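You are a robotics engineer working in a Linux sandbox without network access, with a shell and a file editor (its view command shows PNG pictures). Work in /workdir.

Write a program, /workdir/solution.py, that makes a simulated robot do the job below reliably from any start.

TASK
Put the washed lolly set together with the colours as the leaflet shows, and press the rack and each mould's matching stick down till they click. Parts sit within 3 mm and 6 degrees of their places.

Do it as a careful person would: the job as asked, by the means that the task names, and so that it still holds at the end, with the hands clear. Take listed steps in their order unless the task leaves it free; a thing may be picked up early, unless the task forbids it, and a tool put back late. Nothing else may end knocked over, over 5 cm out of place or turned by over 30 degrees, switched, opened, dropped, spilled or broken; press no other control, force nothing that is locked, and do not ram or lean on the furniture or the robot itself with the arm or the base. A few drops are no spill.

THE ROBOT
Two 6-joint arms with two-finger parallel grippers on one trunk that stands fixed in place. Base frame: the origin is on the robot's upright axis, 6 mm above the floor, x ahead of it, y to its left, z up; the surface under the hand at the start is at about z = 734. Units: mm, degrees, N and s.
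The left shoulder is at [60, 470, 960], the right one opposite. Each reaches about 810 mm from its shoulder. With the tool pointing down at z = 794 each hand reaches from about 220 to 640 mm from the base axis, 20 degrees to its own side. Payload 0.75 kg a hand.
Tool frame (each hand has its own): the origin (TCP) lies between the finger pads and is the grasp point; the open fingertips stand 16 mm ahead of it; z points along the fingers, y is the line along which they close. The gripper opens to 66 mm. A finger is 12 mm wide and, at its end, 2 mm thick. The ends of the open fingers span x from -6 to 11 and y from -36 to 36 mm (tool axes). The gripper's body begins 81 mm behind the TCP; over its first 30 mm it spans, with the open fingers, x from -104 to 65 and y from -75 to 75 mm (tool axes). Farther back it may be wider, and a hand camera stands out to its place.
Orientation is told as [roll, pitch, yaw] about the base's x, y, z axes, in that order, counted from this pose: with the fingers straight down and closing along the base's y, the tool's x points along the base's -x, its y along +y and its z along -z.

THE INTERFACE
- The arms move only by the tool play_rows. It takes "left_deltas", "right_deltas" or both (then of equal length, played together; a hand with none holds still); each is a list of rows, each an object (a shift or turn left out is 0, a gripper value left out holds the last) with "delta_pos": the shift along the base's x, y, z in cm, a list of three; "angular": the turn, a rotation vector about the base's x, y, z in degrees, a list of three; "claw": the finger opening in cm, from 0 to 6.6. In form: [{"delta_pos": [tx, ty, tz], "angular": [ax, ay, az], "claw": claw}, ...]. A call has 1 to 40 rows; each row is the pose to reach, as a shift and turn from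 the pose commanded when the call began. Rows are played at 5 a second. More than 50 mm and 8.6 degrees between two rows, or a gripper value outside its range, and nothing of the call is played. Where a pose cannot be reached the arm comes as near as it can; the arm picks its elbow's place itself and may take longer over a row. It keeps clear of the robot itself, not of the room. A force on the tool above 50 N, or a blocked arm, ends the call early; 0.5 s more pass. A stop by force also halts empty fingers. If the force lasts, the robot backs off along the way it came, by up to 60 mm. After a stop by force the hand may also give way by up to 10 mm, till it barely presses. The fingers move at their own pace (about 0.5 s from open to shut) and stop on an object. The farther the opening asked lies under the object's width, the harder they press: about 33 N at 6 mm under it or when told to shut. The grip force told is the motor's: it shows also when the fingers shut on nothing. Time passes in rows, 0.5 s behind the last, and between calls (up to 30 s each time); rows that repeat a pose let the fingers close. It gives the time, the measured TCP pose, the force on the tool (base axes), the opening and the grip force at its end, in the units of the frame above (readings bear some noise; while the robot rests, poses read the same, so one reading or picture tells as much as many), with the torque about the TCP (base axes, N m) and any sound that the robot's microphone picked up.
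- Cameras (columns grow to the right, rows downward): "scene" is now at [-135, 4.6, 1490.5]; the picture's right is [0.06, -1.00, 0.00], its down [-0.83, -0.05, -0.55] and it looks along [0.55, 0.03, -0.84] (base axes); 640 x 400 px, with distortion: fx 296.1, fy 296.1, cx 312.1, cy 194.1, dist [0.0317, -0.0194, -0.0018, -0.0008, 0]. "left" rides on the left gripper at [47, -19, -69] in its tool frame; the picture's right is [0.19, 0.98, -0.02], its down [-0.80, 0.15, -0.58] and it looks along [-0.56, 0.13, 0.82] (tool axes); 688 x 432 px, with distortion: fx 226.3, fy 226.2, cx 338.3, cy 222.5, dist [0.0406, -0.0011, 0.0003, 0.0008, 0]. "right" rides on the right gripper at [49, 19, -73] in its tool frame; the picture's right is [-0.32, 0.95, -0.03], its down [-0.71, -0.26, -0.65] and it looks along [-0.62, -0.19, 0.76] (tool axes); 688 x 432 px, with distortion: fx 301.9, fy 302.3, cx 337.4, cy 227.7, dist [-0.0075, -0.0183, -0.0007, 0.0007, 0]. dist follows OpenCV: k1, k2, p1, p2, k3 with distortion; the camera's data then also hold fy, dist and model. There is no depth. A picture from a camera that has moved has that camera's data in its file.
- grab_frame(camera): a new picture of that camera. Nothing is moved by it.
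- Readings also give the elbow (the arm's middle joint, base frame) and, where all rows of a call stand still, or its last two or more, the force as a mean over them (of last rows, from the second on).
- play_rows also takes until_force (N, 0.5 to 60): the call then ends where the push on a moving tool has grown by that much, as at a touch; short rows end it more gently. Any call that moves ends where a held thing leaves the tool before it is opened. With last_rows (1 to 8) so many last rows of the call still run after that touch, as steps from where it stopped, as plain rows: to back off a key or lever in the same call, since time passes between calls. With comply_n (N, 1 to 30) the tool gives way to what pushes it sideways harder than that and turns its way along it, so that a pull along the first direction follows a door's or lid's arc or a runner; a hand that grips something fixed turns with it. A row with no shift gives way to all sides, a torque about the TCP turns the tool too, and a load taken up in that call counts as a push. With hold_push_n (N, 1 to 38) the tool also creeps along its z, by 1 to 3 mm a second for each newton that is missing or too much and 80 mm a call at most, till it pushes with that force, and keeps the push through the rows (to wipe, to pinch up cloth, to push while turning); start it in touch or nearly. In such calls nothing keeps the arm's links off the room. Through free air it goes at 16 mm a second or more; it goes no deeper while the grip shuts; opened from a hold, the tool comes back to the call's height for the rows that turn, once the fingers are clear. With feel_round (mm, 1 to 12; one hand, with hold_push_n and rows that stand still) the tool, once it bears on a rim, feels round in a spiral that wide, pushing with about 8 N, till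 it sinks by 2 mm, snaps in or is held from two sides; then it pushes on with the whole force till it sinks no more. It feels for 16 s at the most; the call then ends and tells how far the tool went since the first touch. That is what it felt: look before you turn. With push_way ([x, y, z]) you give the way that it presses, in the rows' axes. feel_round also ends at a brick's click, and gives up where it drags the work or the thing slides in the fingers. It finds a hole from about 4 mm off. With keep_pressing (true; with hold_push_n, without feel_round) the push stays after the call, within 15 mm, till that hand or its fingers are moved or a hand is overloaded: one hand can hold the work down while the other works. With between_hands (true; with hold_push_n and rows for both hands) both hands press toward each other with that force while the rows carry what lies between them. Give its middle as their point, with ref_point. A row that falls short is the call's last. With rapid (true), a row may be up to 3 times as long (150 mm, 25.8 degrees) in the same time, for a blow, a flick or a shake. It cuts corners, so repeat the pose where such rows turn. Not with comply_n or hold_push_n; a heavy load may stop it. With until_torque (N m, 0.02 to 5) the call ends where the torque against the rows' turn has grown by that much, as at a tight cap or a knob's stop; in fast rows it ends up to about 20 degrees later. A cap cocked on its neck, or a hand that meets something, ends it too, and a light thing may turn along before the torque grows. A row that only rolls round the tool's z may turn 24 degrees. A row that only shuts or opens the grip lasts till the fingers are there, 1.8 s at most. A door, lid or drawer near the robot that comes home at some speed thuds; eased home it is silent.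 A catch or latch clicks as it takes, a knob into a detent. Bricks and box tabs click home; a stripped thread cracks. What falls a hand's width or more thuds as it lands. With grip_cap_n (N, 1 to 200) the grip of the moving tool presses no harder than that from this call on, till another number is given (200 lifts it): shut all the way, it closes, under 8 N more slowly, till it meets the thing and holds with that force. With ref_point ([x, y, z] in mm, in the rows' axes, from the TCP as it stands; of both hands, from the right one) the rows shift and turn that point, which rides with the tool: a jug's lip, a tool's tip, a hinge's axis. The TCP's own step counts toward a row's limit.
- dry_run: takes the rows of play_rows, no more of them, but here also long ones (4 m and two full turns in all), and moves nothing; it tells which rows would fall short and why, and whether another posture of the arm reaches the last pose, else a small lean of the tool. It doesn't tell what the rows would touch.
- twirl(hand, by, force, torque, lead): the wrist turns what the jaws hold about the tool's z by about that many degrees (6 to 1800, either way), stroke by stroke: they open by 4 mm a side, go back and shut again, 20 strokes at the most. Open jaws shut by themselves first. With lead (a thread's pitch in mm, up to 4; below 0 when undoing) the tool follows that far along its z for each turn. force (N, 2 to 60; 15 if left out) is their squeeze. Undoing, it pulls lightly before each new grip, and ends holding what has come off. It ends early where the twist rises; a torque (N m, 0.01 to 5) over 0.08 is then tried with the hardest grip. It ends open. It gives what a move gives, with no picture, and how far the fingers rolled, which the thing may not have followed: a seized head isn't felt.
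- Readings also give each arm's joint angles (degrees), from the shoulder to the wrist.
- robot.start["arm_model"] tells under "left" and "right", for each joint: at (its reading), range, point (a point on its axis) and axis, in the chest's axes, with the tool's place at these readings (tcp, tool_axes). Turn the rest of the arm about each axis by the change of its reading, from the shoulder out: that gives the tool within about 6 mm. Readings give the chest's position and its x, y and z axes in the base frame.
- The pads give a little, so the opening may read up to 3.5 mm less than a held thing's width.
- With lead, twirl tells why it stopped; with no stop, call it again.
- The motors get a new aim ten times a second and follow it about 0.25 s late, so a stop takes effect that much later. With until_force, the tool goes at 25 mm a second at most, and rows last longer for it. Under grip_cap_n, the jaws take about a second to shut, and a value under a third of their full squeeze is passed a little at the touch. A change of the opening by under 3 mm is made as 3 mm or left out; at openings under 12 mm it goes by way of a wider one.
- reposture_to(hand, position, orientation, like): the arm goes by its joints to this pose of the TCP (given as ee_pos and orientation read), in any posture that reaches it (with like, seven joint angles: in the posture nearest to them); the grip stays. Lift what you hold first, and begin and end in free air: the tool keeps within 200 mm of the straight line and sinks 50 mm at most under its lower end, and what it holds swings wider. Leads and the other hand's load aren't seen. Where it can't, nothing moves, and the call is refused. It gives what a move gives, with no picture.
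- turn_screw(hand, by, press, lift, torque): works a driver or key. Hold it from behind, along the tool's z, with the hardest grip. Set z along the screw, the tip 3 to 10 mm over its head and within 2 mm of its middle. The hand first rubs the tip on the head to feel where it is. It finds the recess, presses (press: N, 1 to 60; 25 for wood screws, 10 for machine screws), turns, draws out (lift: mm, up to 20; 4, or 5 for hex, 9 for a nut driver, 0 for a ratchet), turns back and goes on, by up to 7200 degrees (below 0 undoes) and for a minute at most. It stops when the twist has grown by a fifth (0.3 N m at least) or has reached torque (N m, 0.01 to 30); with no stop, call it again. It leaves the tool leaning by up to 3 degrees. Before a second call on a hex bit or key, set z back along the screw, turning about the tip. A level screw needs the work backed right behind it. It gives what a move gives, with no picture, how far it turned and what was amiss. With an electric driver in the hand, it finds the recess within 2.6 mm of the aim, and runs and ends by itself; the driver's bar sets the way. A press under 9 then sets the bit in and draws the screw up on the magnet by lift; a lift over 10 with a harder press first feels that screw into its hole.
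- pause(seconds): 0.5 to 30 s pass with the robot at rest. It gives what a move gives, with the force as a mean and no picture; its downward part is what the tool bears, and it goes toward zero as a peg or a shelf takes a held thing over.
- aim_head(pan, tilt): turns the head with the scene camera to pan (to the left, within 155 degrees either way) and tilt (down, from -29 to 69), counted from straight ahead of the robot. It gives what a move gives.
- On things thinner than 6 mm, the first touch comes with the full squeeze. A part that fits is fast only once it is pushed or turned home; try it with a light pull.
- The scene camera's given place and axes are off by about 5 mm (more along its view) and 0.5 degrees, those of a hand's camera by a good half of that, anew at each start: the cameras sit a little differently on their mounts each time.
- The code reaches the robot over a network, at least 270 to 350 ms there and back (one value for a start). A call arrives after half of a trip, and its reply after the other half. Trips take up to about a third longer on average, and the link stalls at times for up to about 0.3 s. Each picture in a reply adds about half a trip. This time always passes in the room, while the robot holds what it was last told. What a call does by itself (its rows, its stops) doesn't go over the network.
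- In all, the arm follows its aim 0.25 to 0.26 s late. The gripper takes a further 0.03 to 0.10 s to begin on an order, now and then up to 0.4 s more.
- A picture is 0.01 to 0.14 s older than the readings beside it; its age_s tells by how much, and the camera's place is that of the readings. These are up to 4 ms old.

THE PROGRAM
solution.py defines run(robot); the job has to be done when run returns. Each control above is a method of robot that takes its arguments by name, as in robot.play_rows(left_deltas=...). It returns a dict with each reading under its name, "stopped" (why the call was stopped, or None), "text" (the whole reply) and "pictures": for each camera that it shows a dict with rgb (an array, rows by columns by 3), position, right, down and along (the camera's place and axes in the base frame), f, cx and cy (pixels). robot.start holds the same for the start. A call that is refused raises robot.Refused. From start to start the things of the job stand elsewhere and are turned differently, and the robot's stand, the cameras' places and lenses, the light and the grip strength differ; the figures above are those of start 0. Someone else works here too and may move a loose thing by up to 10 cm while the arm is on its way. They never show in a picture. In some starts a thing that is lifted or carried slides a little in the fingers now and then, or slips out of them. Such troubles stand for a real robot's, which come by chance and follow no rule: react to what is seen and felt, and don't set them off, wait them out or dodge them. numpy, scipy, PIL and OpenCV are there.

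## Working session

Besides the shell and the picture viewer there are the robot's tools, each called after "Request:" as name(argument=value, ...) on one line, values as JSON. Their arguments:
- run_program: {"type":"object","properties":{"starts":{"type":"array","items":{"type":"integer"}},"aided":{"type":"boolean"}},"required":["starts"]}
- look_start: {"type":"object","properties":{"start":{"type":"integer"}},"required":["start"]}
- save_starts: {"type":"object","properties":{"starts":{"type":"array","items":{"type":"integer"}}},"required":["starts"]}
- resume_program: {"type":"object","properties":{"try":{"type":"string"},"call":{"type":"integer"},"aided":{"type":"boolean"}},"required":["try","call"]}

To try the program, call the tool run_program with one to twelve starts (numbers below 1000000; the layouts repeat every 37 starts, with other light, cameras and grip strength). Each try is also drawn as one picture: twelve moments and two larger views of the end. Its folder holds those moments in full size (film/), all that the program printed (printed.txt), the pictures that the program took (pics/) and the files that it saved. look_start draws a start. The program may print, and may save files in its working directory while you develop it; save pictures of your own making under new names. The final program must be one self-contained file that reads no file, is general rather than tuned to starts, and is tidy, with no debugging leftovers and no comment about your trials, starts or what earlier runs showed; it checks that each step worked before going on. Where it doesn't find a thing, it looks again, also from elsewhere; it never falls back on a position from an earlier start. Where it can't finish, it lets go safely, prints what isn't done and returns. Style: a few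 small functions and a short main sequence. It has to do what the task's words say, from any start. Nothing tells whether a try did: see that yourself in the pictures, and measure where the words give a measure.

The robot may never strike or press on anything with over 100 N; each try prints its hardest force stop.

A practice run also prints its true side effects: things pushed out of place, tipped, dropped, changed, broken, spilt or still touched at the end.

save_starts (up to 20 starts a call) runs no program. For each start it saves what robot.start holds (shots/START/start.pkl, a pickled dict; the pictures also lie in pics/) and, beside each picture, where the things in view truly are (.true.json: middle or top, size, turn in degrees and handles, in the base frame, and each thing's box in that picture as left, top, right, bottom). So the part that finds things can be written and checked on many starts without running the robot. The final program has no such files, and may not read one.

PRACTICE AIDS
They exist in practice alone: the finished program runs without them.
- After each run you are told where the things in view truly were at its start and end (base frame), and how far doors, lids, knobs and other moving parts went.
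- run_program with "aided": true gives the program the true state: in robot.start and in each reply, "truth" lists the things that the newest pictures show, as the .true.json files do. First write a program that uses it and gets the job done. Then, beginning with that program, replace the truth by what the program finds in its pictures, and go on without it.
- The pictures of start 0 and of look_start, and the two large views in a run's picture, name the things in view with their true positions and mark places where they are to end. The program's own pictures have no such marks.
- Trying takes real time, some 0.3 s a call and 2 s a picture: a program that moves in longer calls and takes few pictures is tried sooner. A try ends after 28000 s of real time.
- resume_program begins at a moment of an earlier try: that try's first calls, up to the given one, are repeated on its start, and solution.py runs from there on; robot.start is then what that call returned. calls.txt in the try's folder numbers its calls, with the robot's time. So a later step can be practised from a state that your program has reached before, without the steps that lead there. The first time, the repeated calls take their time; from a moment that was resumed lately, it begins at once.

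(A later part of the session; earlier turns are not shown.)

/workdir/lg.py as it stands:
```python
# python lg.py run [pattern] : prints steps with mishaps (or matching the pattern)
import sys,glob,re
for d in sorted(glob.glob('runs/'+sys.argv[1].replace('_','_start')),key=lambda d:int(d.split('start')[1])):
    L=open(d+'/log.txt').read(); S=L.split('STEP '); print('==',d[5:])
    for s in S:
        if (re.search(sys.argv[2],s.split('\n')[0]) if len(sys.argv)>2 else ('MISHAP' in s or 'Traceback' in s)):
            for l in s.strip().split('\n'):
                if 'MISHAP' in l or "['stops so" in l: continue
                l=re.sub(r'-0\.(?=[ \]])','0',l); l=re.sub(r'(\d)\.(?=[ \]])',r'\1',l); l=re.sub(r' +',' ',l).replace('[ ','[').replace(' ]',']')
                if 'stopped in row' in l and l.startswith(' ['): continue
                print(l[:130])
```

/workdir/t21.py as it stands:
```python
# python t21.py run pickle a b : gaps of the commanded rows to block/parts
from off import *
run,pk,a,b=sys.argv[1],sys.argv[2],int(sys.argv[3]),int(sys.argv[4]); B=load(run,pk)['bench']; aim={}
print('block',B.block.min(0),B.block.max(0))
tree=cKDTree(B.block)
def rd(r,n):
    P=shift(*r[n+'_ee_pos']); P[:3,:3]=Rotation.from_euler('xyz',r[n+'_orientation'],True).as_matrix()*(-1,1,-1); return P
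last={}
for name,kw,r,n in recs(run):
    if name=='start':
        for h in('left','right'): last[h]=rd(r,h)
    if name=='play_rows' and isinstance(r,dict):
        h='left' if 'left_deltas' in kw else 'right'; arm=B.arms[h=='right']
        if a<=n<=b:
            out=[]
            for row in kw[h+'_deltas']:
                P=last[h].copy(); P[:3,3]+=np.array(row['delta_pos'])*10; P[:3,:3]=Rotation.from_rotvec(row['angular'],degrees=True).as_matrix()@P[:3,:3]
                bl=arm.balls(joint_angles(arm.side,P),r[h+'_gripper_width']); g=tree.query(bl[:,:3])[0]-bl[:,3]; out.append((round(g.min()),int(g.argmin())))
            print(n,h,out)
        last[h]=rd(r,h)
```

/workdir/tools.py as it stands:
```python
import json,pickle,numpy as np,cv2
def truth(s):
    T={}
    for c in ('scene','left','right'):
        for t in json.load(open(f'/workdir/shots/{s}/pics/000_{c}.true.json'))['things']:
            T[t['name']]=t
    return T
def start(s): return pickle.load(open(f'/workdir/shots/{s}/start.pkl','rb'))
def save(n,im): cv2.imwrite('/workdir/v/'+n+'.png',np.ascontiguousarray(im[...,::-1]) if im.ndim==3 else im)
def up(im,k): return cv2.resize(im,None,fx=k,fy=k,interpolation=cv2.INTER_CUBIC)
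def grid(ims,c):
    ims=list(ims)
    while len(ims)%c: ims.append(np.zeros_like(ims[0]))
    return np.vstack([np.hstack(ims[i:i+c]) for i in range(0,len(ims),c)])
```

Request:
run_program(starts=[1,13,22,26,34,35,5,6,7,31])

```text
start 1: the program ran to its end; ended at 1337 s after 540 calls; force stops 0; side effects: none; picture: runs/029_start1/film.png
truly, at the start (base frame, mm): lolly stand middle [536.0, -6.0, 779.0], turned 89.0 degrees; orange lolly mould middle [553.0, 315.0, 778.0], turned -139.0 degrees; blue lolly mould middle [647.0, 24.0, 778.0], turned 25.0 degrees; green lolly mould middle [606.0, 168.0, 778.0], turned -170.0 degrees; purple lolly mould middle [334.0, 242.0, 778.0], turned -68.0 degrees; yellow lolly mould middle [481.0, 163.0, 778.0], turned 94.0 degrees; red lolly mould middle [328.0, 342.0, 778.0], turned 73.0 degrees; lolly rack middle [378.0, 53.0, 755.0], turned -88.0 degrees; orange lolly stick middle [300.0, -243.0, 769.0], turned 74.0 degrees; blue lolly stick middle [626.0, -179.0, 763.0], turned -151.0 degrees; green lolly stick middle [541.0, -232.0, 792.0], turned -148.0 degrees; purple lolly stick middle [332.0, -276.0, 756.0], turned 55.0 degrees; yellow lolly stick middle [339.0, -108.0, 762.0], turned 86.0 degrees; red lolly stick middle [541.0, -146.0, 792.0], turned 109.0 degrees; stick block middle [461.0, -190.0, 757.0], turned -90.0 degrees; crank grip middle [436.0, -364.0, 754.0], turned 127.0 degrees
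truly, at the end (base frame, mm): lolly stand middle [356.0, 18.0, 779.0], turned 89.0 degrees; orange lolly mould middle [324.0, 82.0, 787.0], turned 89.0 degrees; blue lolly mould middle [325.0, 17.0, 787.0], turned -90.0 degrees; green lolly mould middle [324.0, -47.0, 787.0], turned 90.0 degrees; purple lolly mould middle [388.0, 82.0, 787.0], turned 90.0 degrees; yellow lolly mould middle [388.0, 18.0, 787.0], turned 90.0 degrees; red lolly mould middle [388.0, -46.0, 787.0], turned -90.0 degrees; lolly rack middle [356.0, 18.0, 819.0], turned -90.0 degrees; orange lolly stick middle [324.0, 82.0, 816.0], turned -91.0 degrees; blue lolly stick middle [325.0, 17.0, 816.0], turned -91.0 degrees; green lolly stick middle [324.0, -47.0, 816.0], turned -90.0 degrees; purple lolly stick middle [388.0, 82.0, 816.0], turned -90.0 degrees; yellow lolly stick middle [388.0, 18.0, 816.0], turned 91.0 degrees; red lolly stick middle [388.0, -46.0, 816.0], turned -91.0 degrees; green pump head middle [297.0, 458.0, 751.0], turned -57.0 degrees; drive plate middle [344.0, -466.0, 767.0], turned -135.0 degrees
MB 348 real 1722 cpu 261 mishaps 0 The lolly set is put together.

start 13: the program ran to its end; ended at 1833 s after 796 calls; force stops 0; side effects: lo block was pushed out of place; picture: runs/029_start13/film.png
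truly, at the start (base frame, mm): lolly stand middle [550.0, 47.0, 776.0], turned -93.0 degrees; yellow lolly mould middle [590.0, 305.0, 775.0], turned 132.0 degrees; green lolly mould middle [594.0, 230.0, 775.0], turned -96.0 degrees; red lolly mould middle [508.0, 315.0, 775.0], turned 7.0 degrees; purple lolly mould middle [386.0, 295.0, 775.0], turned 37.0 degrees; orange lolly mould middle [451.0, 245.0, 775.0], turned 12.0 degrees; blue lolly mould middle [686.0, 252.0, 775.0], turned 33.0 degrees; lolly rack middle [370.0, 69.0, 752.0], turned -95.0 degrees; yellow lolly stick middle [263.0, -227.0, 760.0], turned -109.0 degrees; green lolly stick middle [344.0, -84.0, 760.0], turned -64.0 degrees; red lolly stick middle [558.0, -162.0, 760.0], turned 42.0 degrees; purple lolly stick middle [568.0, -292.0, 760.0], turned -99.0 degrees; orange lolly stick middle [593.0, -214.0, 760.0], turned -42.0 degrees; blue lolly stick middle [577.0, -97.0, 754.0], turned -176.0 degrees; stick block middle [425.0, -194.0, 799.0], turned 81.0 degrees; pump collar middle [438.0, 348.0, 754.0], turned 116.0 degrees
truly, at the end (base frame, mm): lolly stand middle [363.0, 9.0, 776.0], turned -88.0 degrees; yellow lolly mould middle [329.0, 71.0, 784.0], turned 93.0 degrees; green lolly mould middle [331.0, 7.0, 784.0], turned -88.0 degrees; red lolly mould middle [332.0, -55.0, 784.0], turned -88.0 degrees; purple lolly mould middle [393.0, 73.0, 784.0], turned -88.0 degrees; orange lolly mould middle [394.0, 10.0, 784.0], turned -89.0 degrees; blue lolly mould middle [396.0, -55.0, 784.0], turned -88.0 degrees; lolly rack middle [363.0, 9.0, 816.0], turned -88.0 degrees; yellow lolly stick middle [329.0, 71.0, 814.0], turned 95.0 degrees; green lolly stick middle [331.0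, 7.0, 812.0], turned -89.0 degrees; red lolly stick middle [332.0, -55.0, 812.0], turned 92.0 degrees; purple lolly stick middle [393.0, 73.0, 812.0], turned 92.0 degrees; orange lolly stick middle [394.0, 10.0, 812.0], turned -88.0 degrees; blue lolly stick middle [396.0, -55.0, 812.0], turned -88.0 degrees; green pump head middle [340.0, 451.0, 748.0], turned -66.0 degrees; drive plate middle [359.0, -519.0, 766.0], turned -133.0 degrees
MB 347 real 2194 cpu 275 mishaps 7 The lolly set is put together.

start 22: the program ran to its end; ended at 1417 s after 630 calls; force stops 0; side effects: none; picture: runs/029_start22/film.png
truly, at the start (base frame, mm): lolly stand middle [514.0, -10.0, 775.0], turned -169.0 degrees; blue lolly mould middle [563.0, 139.0, 775.0], turned 155.0 degrees; yellow lolly mould middle [495.0, 135.0, 775.0], turned 111.0 degrees; purple lolly mould middle [334.0, 226.0, 775.0], turned -55.0 degrees; green lolly mould middle [406.0, 130.0, 775.0], turned -23.0 degrees; red lolly mould middle [642.0, 194.0, 775.0], turned -43.0 degrees; orange lolly mould middle [285.0, 169.0, 775.0], turned 105.0 degrees; lolly rack middle [320.0, -44.0, 751.0], turned 95.0 degrees; blue lolly stick middle [618.0, -256.0, 759.0], turned 11.0 degrees; yellow lolly stick middle [326.0, -337.0, 759.0], turned -26.0 degrees; purple lolly stick middle [307.0, -223.0, 760.0], turned -85.0 degrees; green lolly stick middle [514.0, -219.0, 759.0], turned -80.0 degrees; red lolly stick middle [633.0, -151.0, 757.0], turned 134.0 degrees; orange lolly stick middle [531.0, -139.0, 759.0], turned -151.0 degrees; pump collar middle [409.0, 212.0, 753.0], turned 77.0 degrees; green pump head middle [276.0, 309.0, 748.0], turned -19.0 degrees
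truly, at the end (base frame, mm): lolly stand middle [350.0, -6.0, 775.0], turned -179.0 degrees; blue lolly mould middle [415.0, 26.0, 784.0], turned -179.0 degrees; yellow lolly mould middle [349.0, 27.0, 784.0], turned -180.0 degrees; purple lolly mould middle [287.0, 26.0, 784.0], turned -180.0 degrees; green lolly mould middle [415.0, -38.0, 784.0], turned 180.0 degrees; red lolly mould middle [350.0, -39.0, 784.0], turned -180.0 degrees; orange lolly mould middle [287.0, -39.0, 784.0], turned 0.0 degrees; lolly rack middle [350.0, -6.0, 816.0], turned 0.0 degrees; blue lolly stick middle [415.0, 26.0, 812.0], turned 1.0 degrees; yellow lolly stick middle [349.0, 27.0, 812.0], turned 1.0 degrees; purple lolly stick middle [287.0, 26.0, 812.0], turned 0.0 degrees; green lolly stick middle [415.0, -38.0, 812.0], turned 179.0 degrees; red lolly stick middle [350.0, -39.0, 812.0], turned -180.0 degrees; orange lolly stick middle [287.0, -39.0, 812.0], turned 1.0 degrees; drip grid middle [323.0, 514.0, 749.0], turned -84.0 degrees; pump collar middle [374.0, 366.0, 753.0], turned 125.0 degrees
MB 346 real 1699 cpu 198 mishaps 4 The lolly set is put together.

start 26: the program ran to its end; ended at 1329 s after 589 calls; force stops 0; side effects: lo block was pushed out of place; picture: runs/029_start26/film.png
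truly, at the start (base frame, mm): lolly stand middle [565.0, 9.0, 781.0], turned -14.0 degrees; yellow lolly mould middle [373.0, 327.0, 780.0], turned -8.0 degrees; green lolly mould middle [701.0, 193.0, 780.0], turned 167.0 degrees; red lolly mould middle [621.0, 192.0, 780.0], turned -142.0 degrees; purple lolly mould middle [485.0, 227.0, 780.0], turned 167.0 degrees; orange lolly mould middle [543.0, 207.0, 780.0], turned 81.0 degrees; blue lolly mould middle [405.0, 240.0, 780.0], turned 71.0 degrees; lolly rack middle [368.0, 18.0, 758.0], turned -102.0 degrees; yellow lolly stick middle [401.0, -328.0, 766.0], turned 56.0 degrees; green lolly stick middle [499.0, -140.0, 766.0], turned 46.0 degrees; red lolly stick middle [532.0, -297.0, 766.0], turned -35.0 degrees; purple lolly stick middle [243.0, -261.0, 766.0], turned -139.0 degrees; orange lolly stick middle [283.0, -158.0, 766.0], turned -62.0 degrees; blue lolly stick middle [596.0, -127.0, 766.0], turned -59.0 degrees; stick block middle [405.0, -233.0, 803.0], turned -103.0 degrees; pump collar middle [522.0, 314.0, 761.0], turned 105.0 degrees
truly, at the end (base frame, mm): lolly stand middle [365.0, 9.0, 781.0], turned -1.0 degrees; yellow lolly mould middle [306.0, -21.0, 788.0], turned 180.0 degrees; green lolly mould middle [366.0, -21.0, 788.0], turned 179.0 degrees; red lolly mould middle [426.0, -23.0, 788.0], turned 179.0 degrees; purple lolly mould middle [306.0, 38.0, 788.0], turned -1.0 degrees; orange lolly mould middle [366.0, 38.0, 788.0], turned -1.0 degrees; blue lolly mould middle [425.0, 37.0, 788.0], turned -1.0 degrees; lolly rack middle [365.0, 9.0, 818.0], turned -1.0 degrees; yellow lolly stick middle [305.0, -20.0, 816.0], turned 0.0 degrees; green lolly stick middle [365.0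, -21.0, 816.0], turned 180.0 degrees; red lolly stick middle [425.0, -23.0, 815.0], turned -1.0 degrees; purple lolly stick middle [307.0, 38.0, 816.0], turned 179.0 degrees; orange lolly stick middle [365.0, 38.0, 815.0], turned -1.0 degrees; blue lolly stick middle [425.0, 37.0, 816.0], turned -2.0 degrees; vacuum flask middle [520.0, -446.0, 878.0], turned -123.0 degrees; drive plate middle [250.0, -454.0, 775.0], turned -104.0 degrees
MB 349 real 1813 cpu 221 mishaps 2 The lolly set is put together.

start 34: the program ran to its end; ended at 1455 s after 666 calls; force stops 0; side effects: none; picture: runs/029_start34/film.png
truly, at the start (base frame, mm): lolly stand middle [574.0, -64.0, 763.0], turned 153.0 degrees; purple lolly mould middle [375.0, 175.0, 763.0], turned -95.0 degrees; yellow lolly mould middle [481.0, 140.0, 763.0], turned 45.0 degrees; orange lolly mould middle [590.0, 149.0, 763.0], turned -84.0 degrees; green lolly mould middle [481.0, 61.0, 763.0], turned 51.0 degrees; blue lolly mould middle [366.0, 81.0, 763.0], turned -137.0 degrees; red lolly mould middle [397.0, 241.0, 763.0], turned 42.0 degrees; lolly rack middle [361.0, -81.0, 742.0], turned -109.0 degrees; purple lolly stick middle [692.0, -410.0, 749.0], turned 83.0 degrees; yellow lolly stick middle [293.0, -266.0, 749.0], turned -148.0 degrees; orange lolly stick middle [264.0, -338.0, 749.0], turned -85.0 degrees; green lolly stick middle [388.0, -377.0, 763.0], turned 111.0 degrees; blue lolly stick middle [443.0, -210.0, 771.0], turned 120.0 degrees; red lolly stick middle [564.0, -251.0, 749.0], turned -116.0 degrees; stick block middle [418.0, -324.0, 744.0], turned -103.0 degrees; green pump head middle [401.0, 302.0, 741.0], turned -83.0 degrees
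truly, at the end (base frame, mm): lolly stand middle [388.0, -23.0, 763.0], turned 180.0 degrees; purple lolly mould middle [332.0, -50.0, 770.0], turned -180.0 degrees; orange lolly mould middle [443.0, -51.0, 770.0], turned 180.0 degrees; red lolly mould middle [445.0, 4.0, 770.0], turned 0.0 degrees; lolly rack middle [388.0, -23.0, 798.0], turned 180.0 degrees; purple lolly stick middle [331.0, -50.0, 796.0], turned 0.0 degrees; yellow lolly stick middle [388.0, -52.0, 796.0], turned 1.0 degrees; orange lolly stick middle [443.0, -51.0, 796.0], turned 1.0 degrees; green lolly stick middle [333.0, 5.0, 796.0], turned 180.0 degrees; blue lolly stick middle [388.0, 6.0, 796.0], turned 180.0 degrees; red lolly stick middle [444.0, 4.0, 796.0], turned 180.0 degrees; washing-up liquid refill bottle middle [463.0, -559.0, 829.0], turned -65.0 degrees; crank grip middle [369.0, -485.0, 744.0], turned 114.0 degrees; drive plate middle [309.0, -594.0, 758.0], turned -87.0 degrees; stick block middle [418.0, -324.0, 744.0], turned -103.0 degrees; green pump head middle [401.0, 302.0, 741.0], turned -83.0 degrees
MB 350 real 1859 cpu 170 mishaps 5 The lolly set is put together.

start 35: the program ran to its end; ended at 1480 s after 679 calls; force stops 0; side effects: none; picture: runs/029_start35/film.png
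truly, at the start (base frame, mm): lolly stand middle [565.0, -23.0, 782.0], turned -102.0 degrees; purple lolly mould middle [444.0, 236.0, 781.0], turned -166.0 degrees; yellow lolly mould middle [482.0, 171.0, 781.0], turned -55.0 degrees; green lolly mould middle [596.0, 239.0, 781.0], turned 89.0 degrees; red lolly mould middle [407.0, 316.0, 781.0], turned 21.0 degrees; orange lolly mould middle [604.0, 165.0, 781.0], turned -17.0 degrees; blue lolly mould middle [682.0, 179.0, 781.0], turned 157.0 degrees; lolly rack middle [398.0, 1.0, 758.0], turned -105.0 degrees; purple lolly stick middle [636.0, -292.0, 766.0], turned 43.0 degrees; yellow lolly stick middle [267.0, -176.0, 766.0], turned 123.0 degrees; green lolly stick middle [580.0, -195.0, 760.0], turned 163.0 degrees; red lolly stick middle [432.0, -406.0, 772.0], turned -10.0 degrees; orange lolly stick middle [573.0, -258.0, 762.0], turned 18.0 degrees; blue lolly stick middle [535.0, -173.0, 769.0], turned -58.0 degrees; stick block middle [430.0, -228.0, 760.0], turned -104.0 degrees; crank grip middle [378.0, -379.0, 759.0], turned 50.0 degrees
truly, at the end (base frame, mm): lolly stand middle [361.0, 24.0, 782.0], turned -104.0 degrees; purple lolly mould middle [344.0, 94.0, 790.0], turned -105.0 degrees; yellow lolly mould middle [329.0, 33.0, 790.0], turned 76.0 degrees; green lolly mould middle [313.0, -30.0, 790.0], turned -104.0 degrees; red lolly mould middle [407.0, 78.0, 790.0], turned 76.0 degrees; orange lolly mould middle [393.0, 16.0, 790.0], turned 76.0 degrees; blue lolly mould middle [376.0, -46.0, 790.0], turned 76.0 degrees; lolly rack middle [361.0, 24.0, 822.0], turned -104.0 degrees; purple lolly stick middle [344.0, 94.0, 819.0], turned 76.0 degrees; yellow lolly stick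 middle [329.0, 33.0, 819.0], turned 77.0 degrees; green lolly stick middle [313.0, -30.0, 819.0], turned -102.0 degrees; red lolly stick middle [407.0, 78.0, 819.0], turned -102.0 degrees; orange lolly stick middle [393.0, 16.0, 819.0], turned -103.0 degrees; blue lolly stick middle [376.0, -46.0, 819.0], turned -103.0 degrees; drive plate middle [292.0, -441.0, 770.0], turned -74.0 degrees; crank grip middle [378.0, -379.0, 759.0], turned 50.0 degrees
MB 348 real 1834 cpu 221 mishaps 5 The lolly set is put together.

start 5: the program ran to its end; ended at 1181 s after 544 calls; force stops 0; side effects: none; picture: runs/029_start5/film.png
truly, at the start (base frame, mm): lolly stand middle [502.0, 62.0, 773.0], turned -86.0 degrees; orange lolly mould middle [379.0, 282.0, 772.0], turned 23.0 degrees; blue lolly mould middle [533.0, 335.0, 772.0], turned 113.0 degrees; green lolly mould middle [601.0, 231.0, 772.0], turned -88.0 degrees; purple lolly mould middle [634.0, 140.0, 772.0], turned 80.0 degrees; yellow lolly mould middle [720.0, 299.0, 772.0], turned 110.0 degrees; red lolly mould middle [458.0, 233.0, 772.0], turned 119.0 degrees; lolly rack middle [330.0, 69.0, 750.0], turned -95.0 degrees; orange lolly stick middle [454.0, -225.0, 775.0], turned 32.0 degrees; blue lolly stick middle [430.0, -124.0, 785.0], turned 108.0 degrees; green lolly stick middle [628.0, -141.0, 757.0], turned 160.0 degrees; purple lolly stick middle [370.0, -79.0, 757.0], turned 107.0 degrees; yellow lolly stick middle [296.0, -96.0, 757.0], turned 137.0 degrees; red lolly stick middle [507.0, -82.0, 757.0], turned 72.0 degrees; pump barrel middle [562.0, 412.0, 792.0], turned -105.0 degrees; pump collar middle [399.0, 401.0, 752.0], turned 105.0 degrees
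truly, at the end (base frame, mm): lolly stand middle [353.0, 99.0, 773.0], turned -87.0 degrees; orange lolly mould middle [319.0, 158.0, 780.0], turned -87.0 degrees; blue lolly mould middle [323.0, 97.0, 780.0], turned 93.0 degrees; green lolly mould middle [325.0, 37.0, 780.0], turned -87.0 degrees; purple lolly mould middle [380.0, 162.0, 780.0], turned -86.0 degrees; yellow lolly mould middle [383.0, 102.0, 780.0], turned 92.0 degrees; red lolly mould middle [388.0, 41.0, 780.0], turned 93.0 degrees; lolly rack middle [353.0, 99.0, 811.0], turned -87.0 degrees; orange lolly stick middle [319.0, 158.0, 808.0], turned 94.0 degrees; blue lolly stick middle [323.0, 97.0, 808.0], turned 93.0 degrees; green lolly stick middle [325.0, 37.0, 808.0], turned 94.0 degrees; purple lolly stick middle [380.0, 162.0, 808.0], turned 95.0 degrees; yellow lolly stick middle [383.0, 102.0, 808.0], turned 93.0 degrees; red lolly stick middle [388.0, 41.0, 808.0], turned 94.0 degrees; drive plate middle [326.0, -464.0, 765.0], turned -51.0 degrees; green pump head middle [345.0, 447.0, 747.0], turned -83.0 degrees
MB 347 real 1419 cpu 179 mishaps 0 The lolly set is put together.

start 6: the program ran to its end; ended at 1306 s after 591 calls; force stops 0; side effects: none; picture: runs/029_start6/film.png
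truly, at the start (base frame, mm): lolly stand middle [558.0, -49.0, 776.0], turned -95.0 degrees; red lolly mould middle [607.0, 102.0, 776.0], turned 0.0 degrees; yellow lolly mould middle [470.0, 182.0, 776.0], turned 3.0 degrees; purple lolly mould middle [559.0, 279.0, 776.0], turned 153.0 degrees; blue lolly mould middle [351.0, 214.0, 776.0], turned -38.0 degrees; green lolly mould middle [556.0, 173.0, 776.0], turned -23.0 degrees; orange lolly mould middle [654.0, 190.0, 776.0], turned 174.0 degrees; lolly rack middle [382.0, 7.0, 752.0], turned -94.0 degrees; red lolly stick middle [260.0, -221.0, 760.0], turned -4.0 degrees; yellow lolly stick middle [424.0, -156.0, 760.0], turned 68.0 degrees; purple lolly stick middle [319.0, -267.0, 790.0], turned 179.0 degrees; blue lolly stick middle [541.0, -301.0, 760.0], turned 167.0 degrees; green lolly stick middle [381.0, -331.0, 760.0], turned -100.0 degrees; orange lolly stick middle [552.0, -230.0, 760.0], turned 142.0 degrees; stick block middle [407.0, -244.0, 754.0], turned -103.0 degrees; pump collar middle [470.0, 329.0, 754.0], turned 50.0 degrees
truly, at the end (base frame, mm): lolly stand middle [357.0, -2.0, 776.0], turned -91.0 degrees; red lolly mould middle [326.0, 63.0, 784.0], turned -92.0 degrees; yellow lolly mould middle [325.0, -1.0, 784.0], turned -91.0 degrees; purple lolly mould middle [322.0, -65.0, 784.0], turned 88.0 degrees; blue lolly mould middle [390.0, 61.0, 784.0], turned 89.0 degrees; green lolly mould middle [388.0, -2.0, 784.0], turned -91.0 degrees; orange lolly mould middle [387.0, -67.0, 784.0], turned 88.0 degrees; lolly rack middle [357.0, -2.0, 816.0], turned -92.0 degrees; red lolly stick middle [326.0, 63.0, 813.0], turned 89.0 degrees; yellow lolly stick middle [325.0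, -1.0, 813.0], turned 88.0 degrees; purple lolly stick middle [322.0, -65.0, 813.0], turned -92.0 degrees; blue lolly stick middle [390.0, 61.0, 813.0], turned -92.0 degrees; green lolly stick middle [388.0, -2.0, 813.0], turned 89.0 degrees; orange lolly stick middle [387.0, -67.0, 813.0], turned 88.0 degrees; crank grip middle [312.0, -429.0, 754.0], turned 122.0 degrees; vacuum flask middle [563.0, -481.0, 871.0], turned 176.0 degrees
MB 347 real 1621 cpu 217 mishaps 0 The lolly set is put together.

start 7: the program ran to its end; ended at 1294 s after 604 calls; force stops 0; side effects: none; picture: runs/029_start7/film.png
truly, at the start (base frame, mm): lolly stand middle [531.0, -95.0, 782.0], turned -106.0 degrees; green lolly mould middle [463.0, 180.0, 781.0], turned -97.0 degrees; purple lolly mould middle [348.0, 197.0, 781.0], turned 11.0 degrees; red lolly mould middle [524.0, 100.0, 781.0], turned -46.0 degrees; orange lolly mould middle [627.0, 68.0, 781.0], turned -38.0 degrees; yellow lolly mould middle [657.0, 142.0, 781.0], turned 66.0 degrees; blue lolly mould middle [376.0, 140.0, 781.0], turned 128.0 degrees; lolly rack middle [352.0, -54.0, 760.0], turned -102.0 degrees; green lolly stick middle [527.0, -332.0, 767.0], turned 164.0 degrees; purple lolly stick middle [445.0, -240.0, 767.0], turned 74.0 degrees; red lolly stick middle [480.0, -299.0, 794.0], turned -141.0 degrees; orange lolly stick middle [254.0, -347.0, 767.0], turned -169.0 degrees; yellow lolly stick middle [312.0, -194.0, 767.0], turned 77.0 degrees; blue lolly stick middle [651.0, -274.0, 767.0], turned 60.0 degrees; stick block middle [401.0, -326.0, 762.0], turned -99.0 degrees; crank grip middle [414.0, -517.0, 762.0], turned 101.0 degrees
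truly, at the end (base frame, mm): lolly stand middle [352.0, -22.0, 782.0], turned -106.0 degrees; green lolly mould middle [339.0, 43.0, 789.0], turned -106.0 degrees; purple lolly mould middle [324.0, -15.0, 789.0], turned 76.0 degrees; red lolly mould middle [306.0, -70.0, 789.0], turned -106.0 degrees; orange lolly mould middle [396.0, 27.0, 789.0], turned -106.0 degrees; yellow lolly mould middle [380.0, -30.0, 789.0], turned -103.0 degrees; blue lolly mould middle [363.0, -87.0, 789.0], turned -105.0 degrees; lolly rack middle [352.0, -22.0, 818.0], turned -106.0 degrees; green lolly stick middle [340.0, 43.0, 816.0], turned 73.0 degrees; purple lolly stick middle [324.0, -15.0, 816.0], turned -107.0 degrees; red lolly stick middle [306.0, -70.0, 816.0], turned -107.0 degrees; orange lolly stick middle [396.0, 27.0, 815.0], turned 73.0 degrees; yellow lolly stick middle [380.0, -30.0, 815.0], turned 74.0 degrees; blue lolly stick middle [363.0, -86.0, 816.0], turned -107.0 degrees; crank grip middle [414.0, -517.0, 762.0], turned 101.0 degrees; drive plate middle [275.0, -582.0, 772.0], turned -125.0 degrees
MB 348 real 1715 cpu 174 mishaps 1 The lolly set is put together.

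start 31: the program ran to its end; ended at 2221 s after 1074 calls; force stops 0; side effects: none; picture: runs/029_start31/film.png
truly, at the start (base frame, mm): lolly stand middle [562.0, 42.0, 770.0], turned 75.0 degrees; purple lolly mould middle [457.0, 375.0, 769.0], turned 175.0 degrees; yellow lolly mould middle [501.0, 228.0, 769.0], turned 17.0 degrees; orange lolly mould middle [484.0, 302.0, 769.0], turned 13.0 degrees; green lolly mould middle [443.0, 229.0, 769.0], turned -92.0 degrees; blue lolly mould middle [578.0, 308.0, 769.0], turned 42.0 degrees; red lolly mould middle [602.0, 222.0, 769.0], turned 58.0 degrees; lolly rack middle [363.0, 14.0, 749.0], turned -87.0 degrees; purple lolly stick middle [635.0, -220.0, 756.0], turned -98.0 degrees; yellow lolly stick middle [341.0, -171.0, 756.0], turned 145.0 degrees; orange lolly stick middle [643.0, -146.0, 756.0], turned -160.0 degrees; green lolly stick middle [556.0, -250.0, 755.0], turned -30.0 degrees; blue lolly stick middle [442.0, -237.0, 756.0], turned -116.0 degrees; red lolly stick middle [587.0, -119.0, 756.0], turned 46.0 degrees; spinner bowl middle [436.0, -700.0, 776.0], turned -86.0 degrees; idler gear middle [314.0, -619.0, 746.0], turned -48.0 degrees
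truly, at the end (base frame, mm): lolly stand middle [346.0, 24.0, 770.0], turned 89.0 degrees; purple lolly mould middle [319.0, 80.0, 777.0], turned 89.0 degrees; yellow lolly mould middle [338.0, 168.0, 756.0], turned -117.0 degrees; orange lolly mould middle [318.0, -31.0, 777.0], turned 90.0 degrees; green lolly mould middle [374.0, 78.0, 777.0], turned -91.0 degrees; blue lolly mould middle [374.0, 23.0, 777.0], turned -88.0 degrees; red lolly mould middle [373.0, -32.0, 777.0], turned -90.0 degrees; lolly rack middle [346.0, 24.0, 805.0], turned -91.0 degrees; purple lolly stick middle [319.0, 79.0, 802.0], turned -91.0 degrees; yellow lolly stick middle [316.0, 24.0, 790.0], turned 89.0 degrees; orange lolly stick middle [318.0, -32.0, 802.0], turned 87.0 degrees; green lolly stick middle [374.0, 78.0, 802.0], turned 89.0 degrees; blue lolly stick middle [374.0, 22.0, 803.0], turned 92.0 degrees; red lolly stick middle [373.0, -31.0, 802.0], turned -90.0 degrees; green pump head middle [333.0, 439.0, 747.0], turned -82.0 degrees; drive plate middle [369.0, -423.0, 766.0], turned -102.0 degrees
MB 348 real 2729 cpu 230 mishaps 20 Not in place: yellow stick
```

```bash
cd /workdir && python lg.py 029_31 | cut -c1-125 | head -75
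```

```text
== 029_start31
put_in red mould 210 453.2
 pick red mould left 18.0 248 [0.2 0.3 -0.9 601.7 218.2 806.9]
 see red mould 1 0.99 [0.2 -0.1 0 0 0 0.5] 213
 see red mould 1 0.99 [-0.1 0 0 0 0 -0.1] 215
 shut left red mould 28.1 31.7 0 [2.7 0.8 -9.3 -0.9 -0.4 -0.4] 225 488.6
 LAG left [2.3 -0.7 14.2] 5 [-2.1 1.5 -4.8] 226
 see rack 2 0.95 [-0.3 0 0 0 0 0] 231
 see red mould 2 0.81 [0 -0.6 -0.2 -1 -0.2 -0.5] 231
 down [1.7 1.6 9.4 0.4 -0.7 -0.2] [1.3 1.7 17.1]
the red mould doesn't go into its hole
 see rack 2 0.95 [0.2 0.1 0 0 0 0] 243
 see red mould 2 0.81 [0.4 -0.3 -0.2 -0.2 -0.4 0] 243
 down [3.7 2.3 9.2 0.3 -1.1 0.2] [-2.7 4.9 15]
the red mould doesn't go into its hole
 see rack 2 0.96 [1.6 0.8 0 0 0 -0.1] 253
 see red mould 2 0.81 [-0.7 0 0.2 0.1 0.8 -0.4] 253
 down [2 1.8 9.4 0.3 -0.8 0] [-0.5 4.7 18.3]
the red mould doesn't go into its hole
 see rack 2 0.95 [0.1 0.4 0 0 0 0] 271
 see red mould 2 0.81 [0.8 0.1 0.3 -0.1 -0.8 -0.4] 271
 down [5.3 2.7 9.8 0.5 -0.9 0] [-9.1 16.2 11.2]
the red mould doesn't go into its hole
put_in blue stick 392 828.0
 pick blue stick right 23.4 1682 [0.2 0.1 -1 459 -243.4 771.8]
 see blue stick 1 0.98 [-0.6 0 0 0 -0.2 0.1] 394
 see blue stick 1 0.99 [-0.1 0 0 0 0 0] 396
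 shut right blue stick 5.9 7.2 0 [-0.4 0.3 0.1 -0.5 0.1 0] 400 849.7
 meet 10.4 9 [0 1 0.1]
 see blue stick 2 0.99 [0.1 0.1 0.3 -0.4 0.8 -2.8] 407
 see blue stick 3 0.99 [0 0 -0.1 0.2 -0.1 -0.2] 409
 shut left blue stick 9.9 11.2 0 [-0.5 0.6 0.2 0 -0.3 0] 412 882.5
 see rack 2 0.96 [0.3 -0.2 0 0 0 0.1] 419
 see blue stick 2 0.72 [-0.6 0.1 0.7 0.3 -0.9 -0.6] 419
the left arm is held up
 LAG left [-0.6 0.2 -9.7] 6 [0.6 -0.9 -4.9] 425
 see rack 2 0.92 [-0.2 0.9 0 0 0 -0.2] 429
 see blue stick 2 0.67 [0.4 0.3 -0.1 0.9 -1.9 0.9] 429
 down [-0.1 0.3 2.9 0 0.1 -0.1] [0.4 -0.1 5.7]
 [435 t928.8] None ['heard: snap']
 pressed True [0.2 0.4 1.5 -0.3 -0.1 0] [-2.8 5.2 4.5]
 see rack 2 0.96 [0 -0.3 0 0 0 0.2] 440
 see blue stick 2 0.88 [-0.5 -0.4 -0.4 0 0.1 -0.2] 440
SEATED blue stick [-0.4 -0.3 1.1 -0.3 -0.1 -0.4] 440 933.4
put_in yellow stick 490 1027.4
 pick yellow stick right 22.6 1682 [0.1 -0.2 -1 338.1 -180.4 771.9]
 see yellow stick 1 0.97 [0 0 0 0 0 0] 492
 see yellow stick 1 0.97 [0 0 -0.1 0 -0.1 0] 494
 shut right yellow stick 5.9 7.2 0 [0.3 -0.7 0.2 0 -0.2 0.2] 496 1045.5
 meet 9.6 9 [0.2 1 0.1]
 see yellow stick 2 1.0 [-0.2 0.3 -0.1 -0.7 0.3 -3.7] 503
 see yellow stick 3 0.96 [-0.3 0 0.8 0.2 -0.4 0] 505
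 shut left yellow stick 9.9 11.2 0 [-0.5 -0.3 -0.4 -0.2 -0.1 0.1] 507 1076.1
 see rack 2 0.9 [-0.1 0.2 0 0 0 0.1] 515
 see yellow stick 2 0.85 [-0.5 -0.2 -0.8 0.1 0.1 -0.4] 515
 LAG left [0.7 -0.6 9.2] 6 [0.8 -3.1 15] 517
the left arm is held up
 see rack 2 0.89 [-0.2 0 0 0 0 -0.1] 524
 see yellow stick 2 0.78 [-0.1 -0.1 -0.3 -0.5 0.9 0.6] 524
the left arm is held up
 see rack 2 0.91 [0.1 0.1 0 0 0 0.1] 533
 see yellow stick 2 0.77 [-0.9 0.4 0.5 -0.5 2.6 1] 533
the left arm is held up
 see rack 2 0.9 [0 0.1 0 0 0 0] 543
 see yellow stick 2 0.76 [-0.4 0 0.1 0.5 1.6 -0.8] 543
the left arm is held up
 LAG left [8.8 0.2 14.7] 5 [4.8 1.5 18.1] 553
the left arm is held up
 LAG left [5.5 1.4 11.6] 4 [1.4 4.6 19.1] 557
the left arm is held up
put_in purple stick 645 1365.3
 search purple stick [632.7 -217.6 766.8] 3 0.77 [-0.9 0.1 -0.4 633.6 -217.3 753.3] 651
 pick purple stick right 30.7 556 [0.6 0.1 -0.8 649.7 -220.9 768.3]
 see purple stick 1 0.87 [-0.2 0 -0.1 0 0 0] 653
 see purple stick 1 0.88 [-0.1 0 -0.1 0 -0.2 -0.1] 658
```

```bash
cd /workdir && python lg.py 029_13 | cut -c1-125 | head -90; python lg.py 029_26 | cut -c1-125
```

```text
== 029_start13
put_in yellow stick 427 1024.1
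 pick yellow stick right 25.3 1601 [-0.3 0.5 -0.8 283.5 -236.9 774.7]
 see yellow stick 1 0.94 [-0.2 0.1 -0.2 0 -0.1 0] 429
 see yellow stick 1 0.93 [0.3 0 -0.1 0 0 0] 431
 shut right yellow stick 7.0 8.2 0 [-0.9 0 0.4 0.3 0 -0.4] 433 1042.6
 meet 8.7 10 [0.2 1 0.1]
 see yellow stick 2 0.93 [-0.5 0.2 0.6 -0.2 -0.9 0.5] 438
 see yellow stick 3 0.95 [0 -0.1 -0.1 -0.1 0.2 0.3] 440
 shut left yellow stick 11.3 12.7 0 [0.8 0.6 -0.5 0 0.3 -0.1] 442 1060.5
 see rack 2 0.73 [-2 0.9 0 0 0 -0.1] 449
 see yellow stick 2 0.97 [-0.2 0.4 -0.3 0.1 0.3 -0.6] 449
 down [1.8 0.7 6.3 0.2 -0.6 0.1] [0.3 -2.2 12.7]
 [461 t1104.2] None ['heard: pop']
 [464 t1108.0] None ['heard: snap']
 pressed True [-3.6 0.5 1.9 0 0.1 0.4] [-6.9 11.6 6.4]
 see rack 2 0.75 [1 0 0 0 0 0.1] 468
 see yellow stick 2 0.71 [-2.1 0.2 1.4 0.2 -0.2 0.8] 468
SEATED yellow stick [-6.8 0.8 3.3 0.2 -0.1 1.1] 468 1111.7
the yellow stick doesn't sit right
 search yellow stick [327 69 818.3] 3 0.93 [0 0.2 1 327.2 64.9 826.2] 477
SEATED yellow stick [-3.2 0.9 4.9 0.5 -9.5 0.2] 477 1132.4
 pick yellow stick left 9.6 10 [0 -0.2 -1 327 66.5 853.4]
 see yellow stick 1 0.95 [-0.1 -0.4 0 -0.1 0 -0.6] 479
 see yellow stick 1 0.96 [-0.6 -0.1 0.1 0 0 -0.1] 481
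 shut left yellow stick 11.3 12.7 0 [-0.9 1.2 -0.3 0.1 0.3 0.1] 483 1146.2
 see rack 2 0.75 [-0.4 0 0 0 0 0.1] 488
 see yellow stick 2 0.97 [-0.5 -0.1 -1.2 0.4 -0.2 -0.6] 488
 down [1.7 1.4 6.5 0.4 -0.4 0] [-1.2 0.1 13.6]
 pressed True [1.7 1.4 6.5 0.4 -0.4 0] [-1.2 0.1 13.6]
 see rack 2 0.73 [0.5 0.2 0 0 0 -0.1] 496
 see yellow stick 2 0.66 [-6.9 -0.7 -2.7 0.1 -0.2 1.4] 496
SEATED yellow stick [-5.6 0.2 3.8 0.5 -0.6 1.5] 496 1171.1
the yellow stick doesn't sit right
 search yellow stick [326.7 67.7 818.3] 3 0.91 [0 0.2 1 326.7 65.3 825.8] 505
SEATED yellow stick [-3.7 0.2 4.6 0.8 -9.8 1.3] 505 1191.9
 pick yellow stick left 10.3 1162 [0 -0.2 -1 326.1 72.9 852.1]
 see yellow stick 1 0.87 [0.5 -0.1 -0.1 -0.1 0 -0.5] 508
 see yellow stick 1 0.94 [0 0 0 0.1 0 0.3] 510
 shut left yellow stick 11.3 12.7 0 [-0.1 -0.5 0.8 0.2 0 0.3] 512 1214.5
 see rack 2 0.72 [0.1 -0.3 0 0 0 0] 518
 see yellow stick 2 0.97 [-0.1 -0.2 -1.1 -0.5 0.2 -0.7] 518
 down [-1.7 -0.4 6.1 -0.1 0.7 -0.1] [-1.8 0.6 6.3]
 pressed True [-1.7 -0.4 6.1 -0.1 0.7 -0.1] [-1.8 0.6 6.3]
 see rack 2 0.76 [-0.2 0 0 0 0 0] 531
 see yellow stick 2 0.72 [8.8 0.7 -2.5 -0.1 0.3 1.5] 531
SEATED yellow stick [6.9 0.2 3.5 -0.2 1 1.3] 531 1253.3
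the yellow stick doesn't sit right
 search yellow stick [325.8 69.1 818.3] 3 0.89 [0 0.2 1 326.3 66.9 825.8] 540
SEATED yellow stick [5.2 -0.2 4.5 -0.9 8.8 2.2] 540 1274.1
 pick yellow stick left 14.4 1164 [0 0.2 -1 326.1 65.7 852]
 see yellow stick 1 0.9 [-0.1 0.6 0 0 0 -0.1] 542
 see yellow stick 1 0.89 [-0.2 -0.2 0 0 0 0] 544
 shut left yellow stick 11.3 12.7 0 [0.3 0 0.4 0.1 -0.4 -0.1] 551 1294.3
 see rack 2 0.67 [0.1 0.4 0 0 0 0.1] 557
 see yellow stick 2 0.93 [0.3 0.1 -1.1 -0.1 0.3 0.5] 557
 down [2.4 0.4 6.1 0.2 -0.7 0.3] [1 0.6 8.2]
 pressed True [2.4 0.4 6.1 0.2 -0.7 0.3] [1 0.6 8.2]
 see rack 2 0.65 [-0.1 -0.1 0 0 0 0] 564
 see yellow stick 2 0.99 [-11.1 0.1 -4.2 0 0.1 1.2] 564
SEATED yellow stick [-8.5 0.6 1.8 0.2 -0.6 1.5] 564 1323.1
the yellow stick doesn't sit right
put_in orange stick 566 1327.0
 pick orange stick right 39.2 684 [0.2 0 -1 593.1 -207.9 772.5]
 see orange stick 1 0.0 [0 0 0 0 0 0] 569
the orange stick is not where it was
 search orange stick [584.4 -219.7 768.3] 2 0.95 [0.7 -0.6 -0.4 628.1 -213.4 756.3] 577
 pick orange stick right 31.3 854 [0.2 0.4 -0.9 593.4 -190.1 780.4]
 see orange stick 1 0.97 [0.1 0.1 0.1 0 -0.1 0] 579
 see orange stick 1 0.97 [0.1 -0.1 -0.2 0 0.3 -0.1] 581
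 shut right orange stick 7.0 8.2 0 [0.1 0.6 -0.8 -0.2 0.1 -0.3] 583 1383.2
 meet 10.3 9 [0.2 0.9 0.4]
 see orange stick 2 0.86 [-0.3 0 0 0 -0.2 0.9] 588
 see orange stick 3 0.88 [-0.2 0.1 0 0.1 -0.1 0] 590
 shut left orange stick 11.3 12.7 0 [-0.5 0.6 -0.5 0.1 -0.3 0] 592 1403.8
 see rack 2 0.81 [-0.7 -0.1 0 0 0 -0.2] 599
 see orange stick 2 0.98 [3.3 0 -3.4 0.2 -3.6 0.7] 599
 down [2 1.1 5.8 0.2 -0.6 0.1] [-1.5 4.8 8.8]
 pressed False [-3.3 1.3 1.7 0.3 0.6 0.3] [-6.5 10.2 -0.2]
 search orange stick [393.3 5 818.3] 3 0.92 [0 0.2 1 393.4 3.2 825.4] 632
 see orange stick 1 0.98 [0.2 0 0 -0.1 0 -0.5] 634
 press_home orange stick False
the orange stick hasn't clicked
 search orange stick [393.4 3.1 818.3] 3 0.92 [0 0.2 1 391.8 6.3 825.2] 656
SEATED orange stick [-5.2 -0.2 4 0.5 -9.9 -0.4] 656 1521.0
 pick orange stick left 10.9 9 [0 -0.3 -0.9 391.5 9.3 852.6]
 see orange stick 1 0.94 [-0.2 -0.2 0 0 0 -0.3] 658
 see orange stick 1 0.94 [-0.6 0.1 0.1 0 0 0.1] 662
 shut left orange stick 11.3 12.7 0 [-2 1.8 -1.6 -1.4 0.7 0.5] 672 1547.8
 see rack 2 0.85 [-7.4 -0.4 0 0 0 -0.2] 677
== 029_start26
put_in green stick 483 1081.9
 pick green stick right 23.6 697 [0 0.2 -1 487.9 -124.3 781.7]
 see green stick 1 0.12 [-1 0.3 0.8 0 2.3 -0.9] 485
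the green stick is not where it was
 search green stick [509.4 -142.9 774.4] 3 0.96 [0.3 0.9 -0.4 531 -111.5 761.6] 495
 pick green stick right 24.5 433 [0.5 0.1 -0.9 519.7 -134.1 780]
 see green stick 1 0.86 [0.8 -0.2 0.4 0 0.2 0.1] 497
 see green stick 1 0.95 [0.1 0 0 0 0.2 0.1] 499
 shut right green stick 6.7 7.7 0 [1.4 1.2 0 -0.2 0 -0.1] 502 1133.9
 meet 10.7 9 [0.2 1 -0.1]
 see green stick 2 0.95 [-1.3 -0.4 -0.1 -0.5 -1.4 0.2] 507
 see green stick 3 0.92 [-0.1 0.1 -0.1 -0.1 0 0.1] 509
 shut left green stick 10.6 12.0 0 [0.4 -0.5 -0.5 0.2 0.4 0.1] 512 1153.3
 see rack 2 0.96 [-1.1 0.1 0 0 0 0.1] 519
 see green stick 2 0.61 [-0.2 0 -0.2 0.1 1.2 -0.3] 519
 LAG left [1.5 -2.3 8.7] 7 [3.3 -3.2 7.1] 522
 down [2.2 -1.8 6.1 -0.5 -0.5 -0.1] [9.4 -17.6 1.7]
 [535 t1198.8] None ['heard: snap']
 pressed True [-1.2 2 2.2 0 0 0.1] [-0.9 3.1 -3]
 see rack 2 0.95 [-0.4 1.3 0 0 0 0.4] 540
 see green stick 2 0.71 [1 0.3 -1.9 0 0 0.2] 540
SEATED green stick [0 0.9 0.3 0 0 -0.1] 540 1203.8
put_in red stick 540 1203.8
 pick red stick right 62.8 1836 [0.4 0.7 -0.6 546.6 -283.3 780.7]
the right arm finds no free way
 pick red stick right 63.5 816 [-0.1 -0.4 -0.9 547.6 -276.6 781.9]
 see red stick 1 0.75 [-0.1 1 -2.7 -0.2 0.7 0.3] 546
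 see red stick 1 0.68 [0.2 0.2 -0.5 0.1 -0.2 -0.1] 548
 shut right red stick 6.4 7.7 0 [0.4 0.3 -0.7 0.1 -0.2 -0.1] 551 1238.0
 meet 14.1 12 [0.2 1 0.1]
 see red stick 2 0.99 [-0.7 -1.2 4.5 -1.1 -1.6 13.3] 557
 see red stick 3 0.98 [0 -0.1 -0.3 0 0.1 1.1] 559
 shut left red stick 10.6 12.0 0 [1.2 -0.8 -0.7 0.1 -0.1 0] 562 1268.5
 see rack 2 0.98 [0.6 0 0 0 0 -0.2] 568
 see red stick 2 0.81 [-0.3 -0.1 0 -0.7 0.4 0] 568
 LAG left [2.8 -4 8.1] 7 [1.3 -3.2 8.7] 578
 [581 t1303.7] None ['heard: snap']
 down [-0.7 -0.4 1.5 0 -0.1 0] [7.3 -14.6 15.2]
 pressed True [-0.7 -0.4 1.5 0 -0.1 0] [7.3 -14.6 15.2]
 see rack 2 0.95 [-3.2 3.4 0 0 0 0.4] 585
 see red stick 2 0.99 [3.4 -2.8 0.3 0.2 0.2 0] 585
SEATED red stick [-0.3 0.7 1.8 0.2 0.1 -0.5] 585 1307.4
```

```bash
cd /workdir && sed -i 's/            print(n,h,out)/            if min(out)[0]<12: print(n,h,len(out),min(out),out[-1])/' t21.py && grep STEP runs/029_start26/log.txt | tr '\n' ';'; python t21.py 029_26 at540 0 600; grep -E 'STEP|block' runs/029_start13/log.txt | tr '\n' ';'; python t21.py 029_13 at427 0 800; ls runs/029_start26/film; python - <<'E'
import sys; sys.path.insert(0,'/workdir')
from tools import *
import glob
ims=[]
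for r in (26,13):
    for f in sorted(glob.glob(f'/workdir/runs/029_start{r}/film/*'))[:12]:
        im=cv2.imread(f)[...,::-1]; im=cv2.resize(im,(320,220),interpolation=cv2.INTER_AREA); cv2.putText(im,f.split('/')[-1],(2,14),0,.45,(255,255,0),1); ims.append(im)
save('a',grid(ims,6))
E
```

```text
STEP look_at_everything 0 0.0;STEP seat_rack rack 102 188.1;STEP draw_near rack 146 286.4;STEP press_home rack 171 348.0;STEP draw_near rack 181 366.4;STEP put_in purple mould 187 376.4;STEP put_in orange mould 206 441.1;STEP put_in blue mould 234 495.4;STEP draw_near rack 256 539.6;STEP put_in yellow mould 256 539.6;STEP put_in red mould 276 601.9;STEP put_in green mould 294 637.5;STEP draw_near rack 322 698.4;STEP put_in orange stick 322 698.4;STEP put_in blue stick 364 794.4;STEP put_in purple stick 402 885.9;STEP draw_near rack 445 987.4;STEP put_in yellow stick 445 987.4;STEP put_in green stick 483 1081.9;STEP put_in red stick 540 1203.8;STEP withdraw 585 1307.4;block [ 307.57 -269.01  744.42] [ 513.68 -193.65  859.15]
328 right 4 (7, 38) (7, 38)
329 right 2 (11, 38) (11, 38)
330 right 2 (7, 38) (7, 38)
331 right 2 (6, 38) (6, 38)
407 right 4 (6, 42) (6, 42)
408 right 2 (6, 42) (6, 42)
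409 right 6 (5, 42) (46, 14)
411 right 14 (-3, 9) (44, 46)
496 right 23 (9, 42) (12, 44)
549 right 4 (9, 36) (9, 36)
550 right 2 (7, 36) (7, 36)
551 right 2 (8, 39) (8, 39)
552 right 7 (7, 39) (22, 32)
STEP look_at_everything 0 0.0;block [np.float64(0.6), np.float64(0.99), np.float64(0.46)];STEP set_aside blue stick 102 194.0;STEP seat_rack rack 117 263.0;STEP draw_near rack 152 317.6;STEP set_aside green stick 152 317.6;STEP press_home rack 184 406.6;STEP draw_near rack 195 439.7;STEP put_in purple mould 202 458.8;STEP put_in orange mould 221 517.9;STEP put_in red mould 241 578.1;STEP draw_near rack 262 638.0;STEP put_in green mould 262 638.0;STEP put_in blue mould 288 695.0;STEP put_in yellow mould 320 773.5;STEP draw_near rack 340 813.7;STEP put_in blue stick 340 813.7;STEP put_in green stick 384 939.0;STEP put_in yellow stick 427 1024.1;STEP draw_near rack 566 1327.0;STEP put_in orange stick 566 1327.0;STEP put_in red stick 694 1579.9;STEP put_in purple stick 746 1702.1;STEP put_in yellow stick 787 1807.9;STEP withdraw 794 1825.1;block [ 312.39 -227.09  738.34] [ 531.24 -159.27  860.21]
105 right 5 (4, 45) (4, 45)
106 right 2 (3, 45) (3, 45)
108 right 4 (1, 45) (2, 45)
109 right 2 (2, 45) (2, 45)
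110 right 2 (2, 45) (2, 45)
111 right 7 (10, 45) (53, 45)
352 right 4 (10, 45) (10, 45)
353 right 2 (10, 45) (10, 45)
354 right 2 (9, 45) (9, 45)
435 right 27 (-5, 31) (27, 46)
568 right 22 (9, 34) (17, 36)
582 right 4 (3, 46) (3, 46)
583 right 2 (3, 46) (3, 46)
584 right 7 (10, 42) (38, 42)
709 right 5 (10, 38) (10, 38)
711 right 4 (7, 38) (7, 38)
712 right 2 (7, 38) (7, 38)
756 right 5 (4, 42) (4, 42)
758 right 4 (4, 42) (4, 42)
759 right 2 (4, 42) (4, 42)
760 right 2 (3, 42) (3, 42)
761 right 7 (1, 42) (33, 42)
00_0s.png
01_30s.png
02_82s.png
03_122s.png
04_180s.png
05_283s.png
06_456s.png
07_628s.png
08_809s.png
09_949s.png
10_1175s.png
11_1329s.png
```

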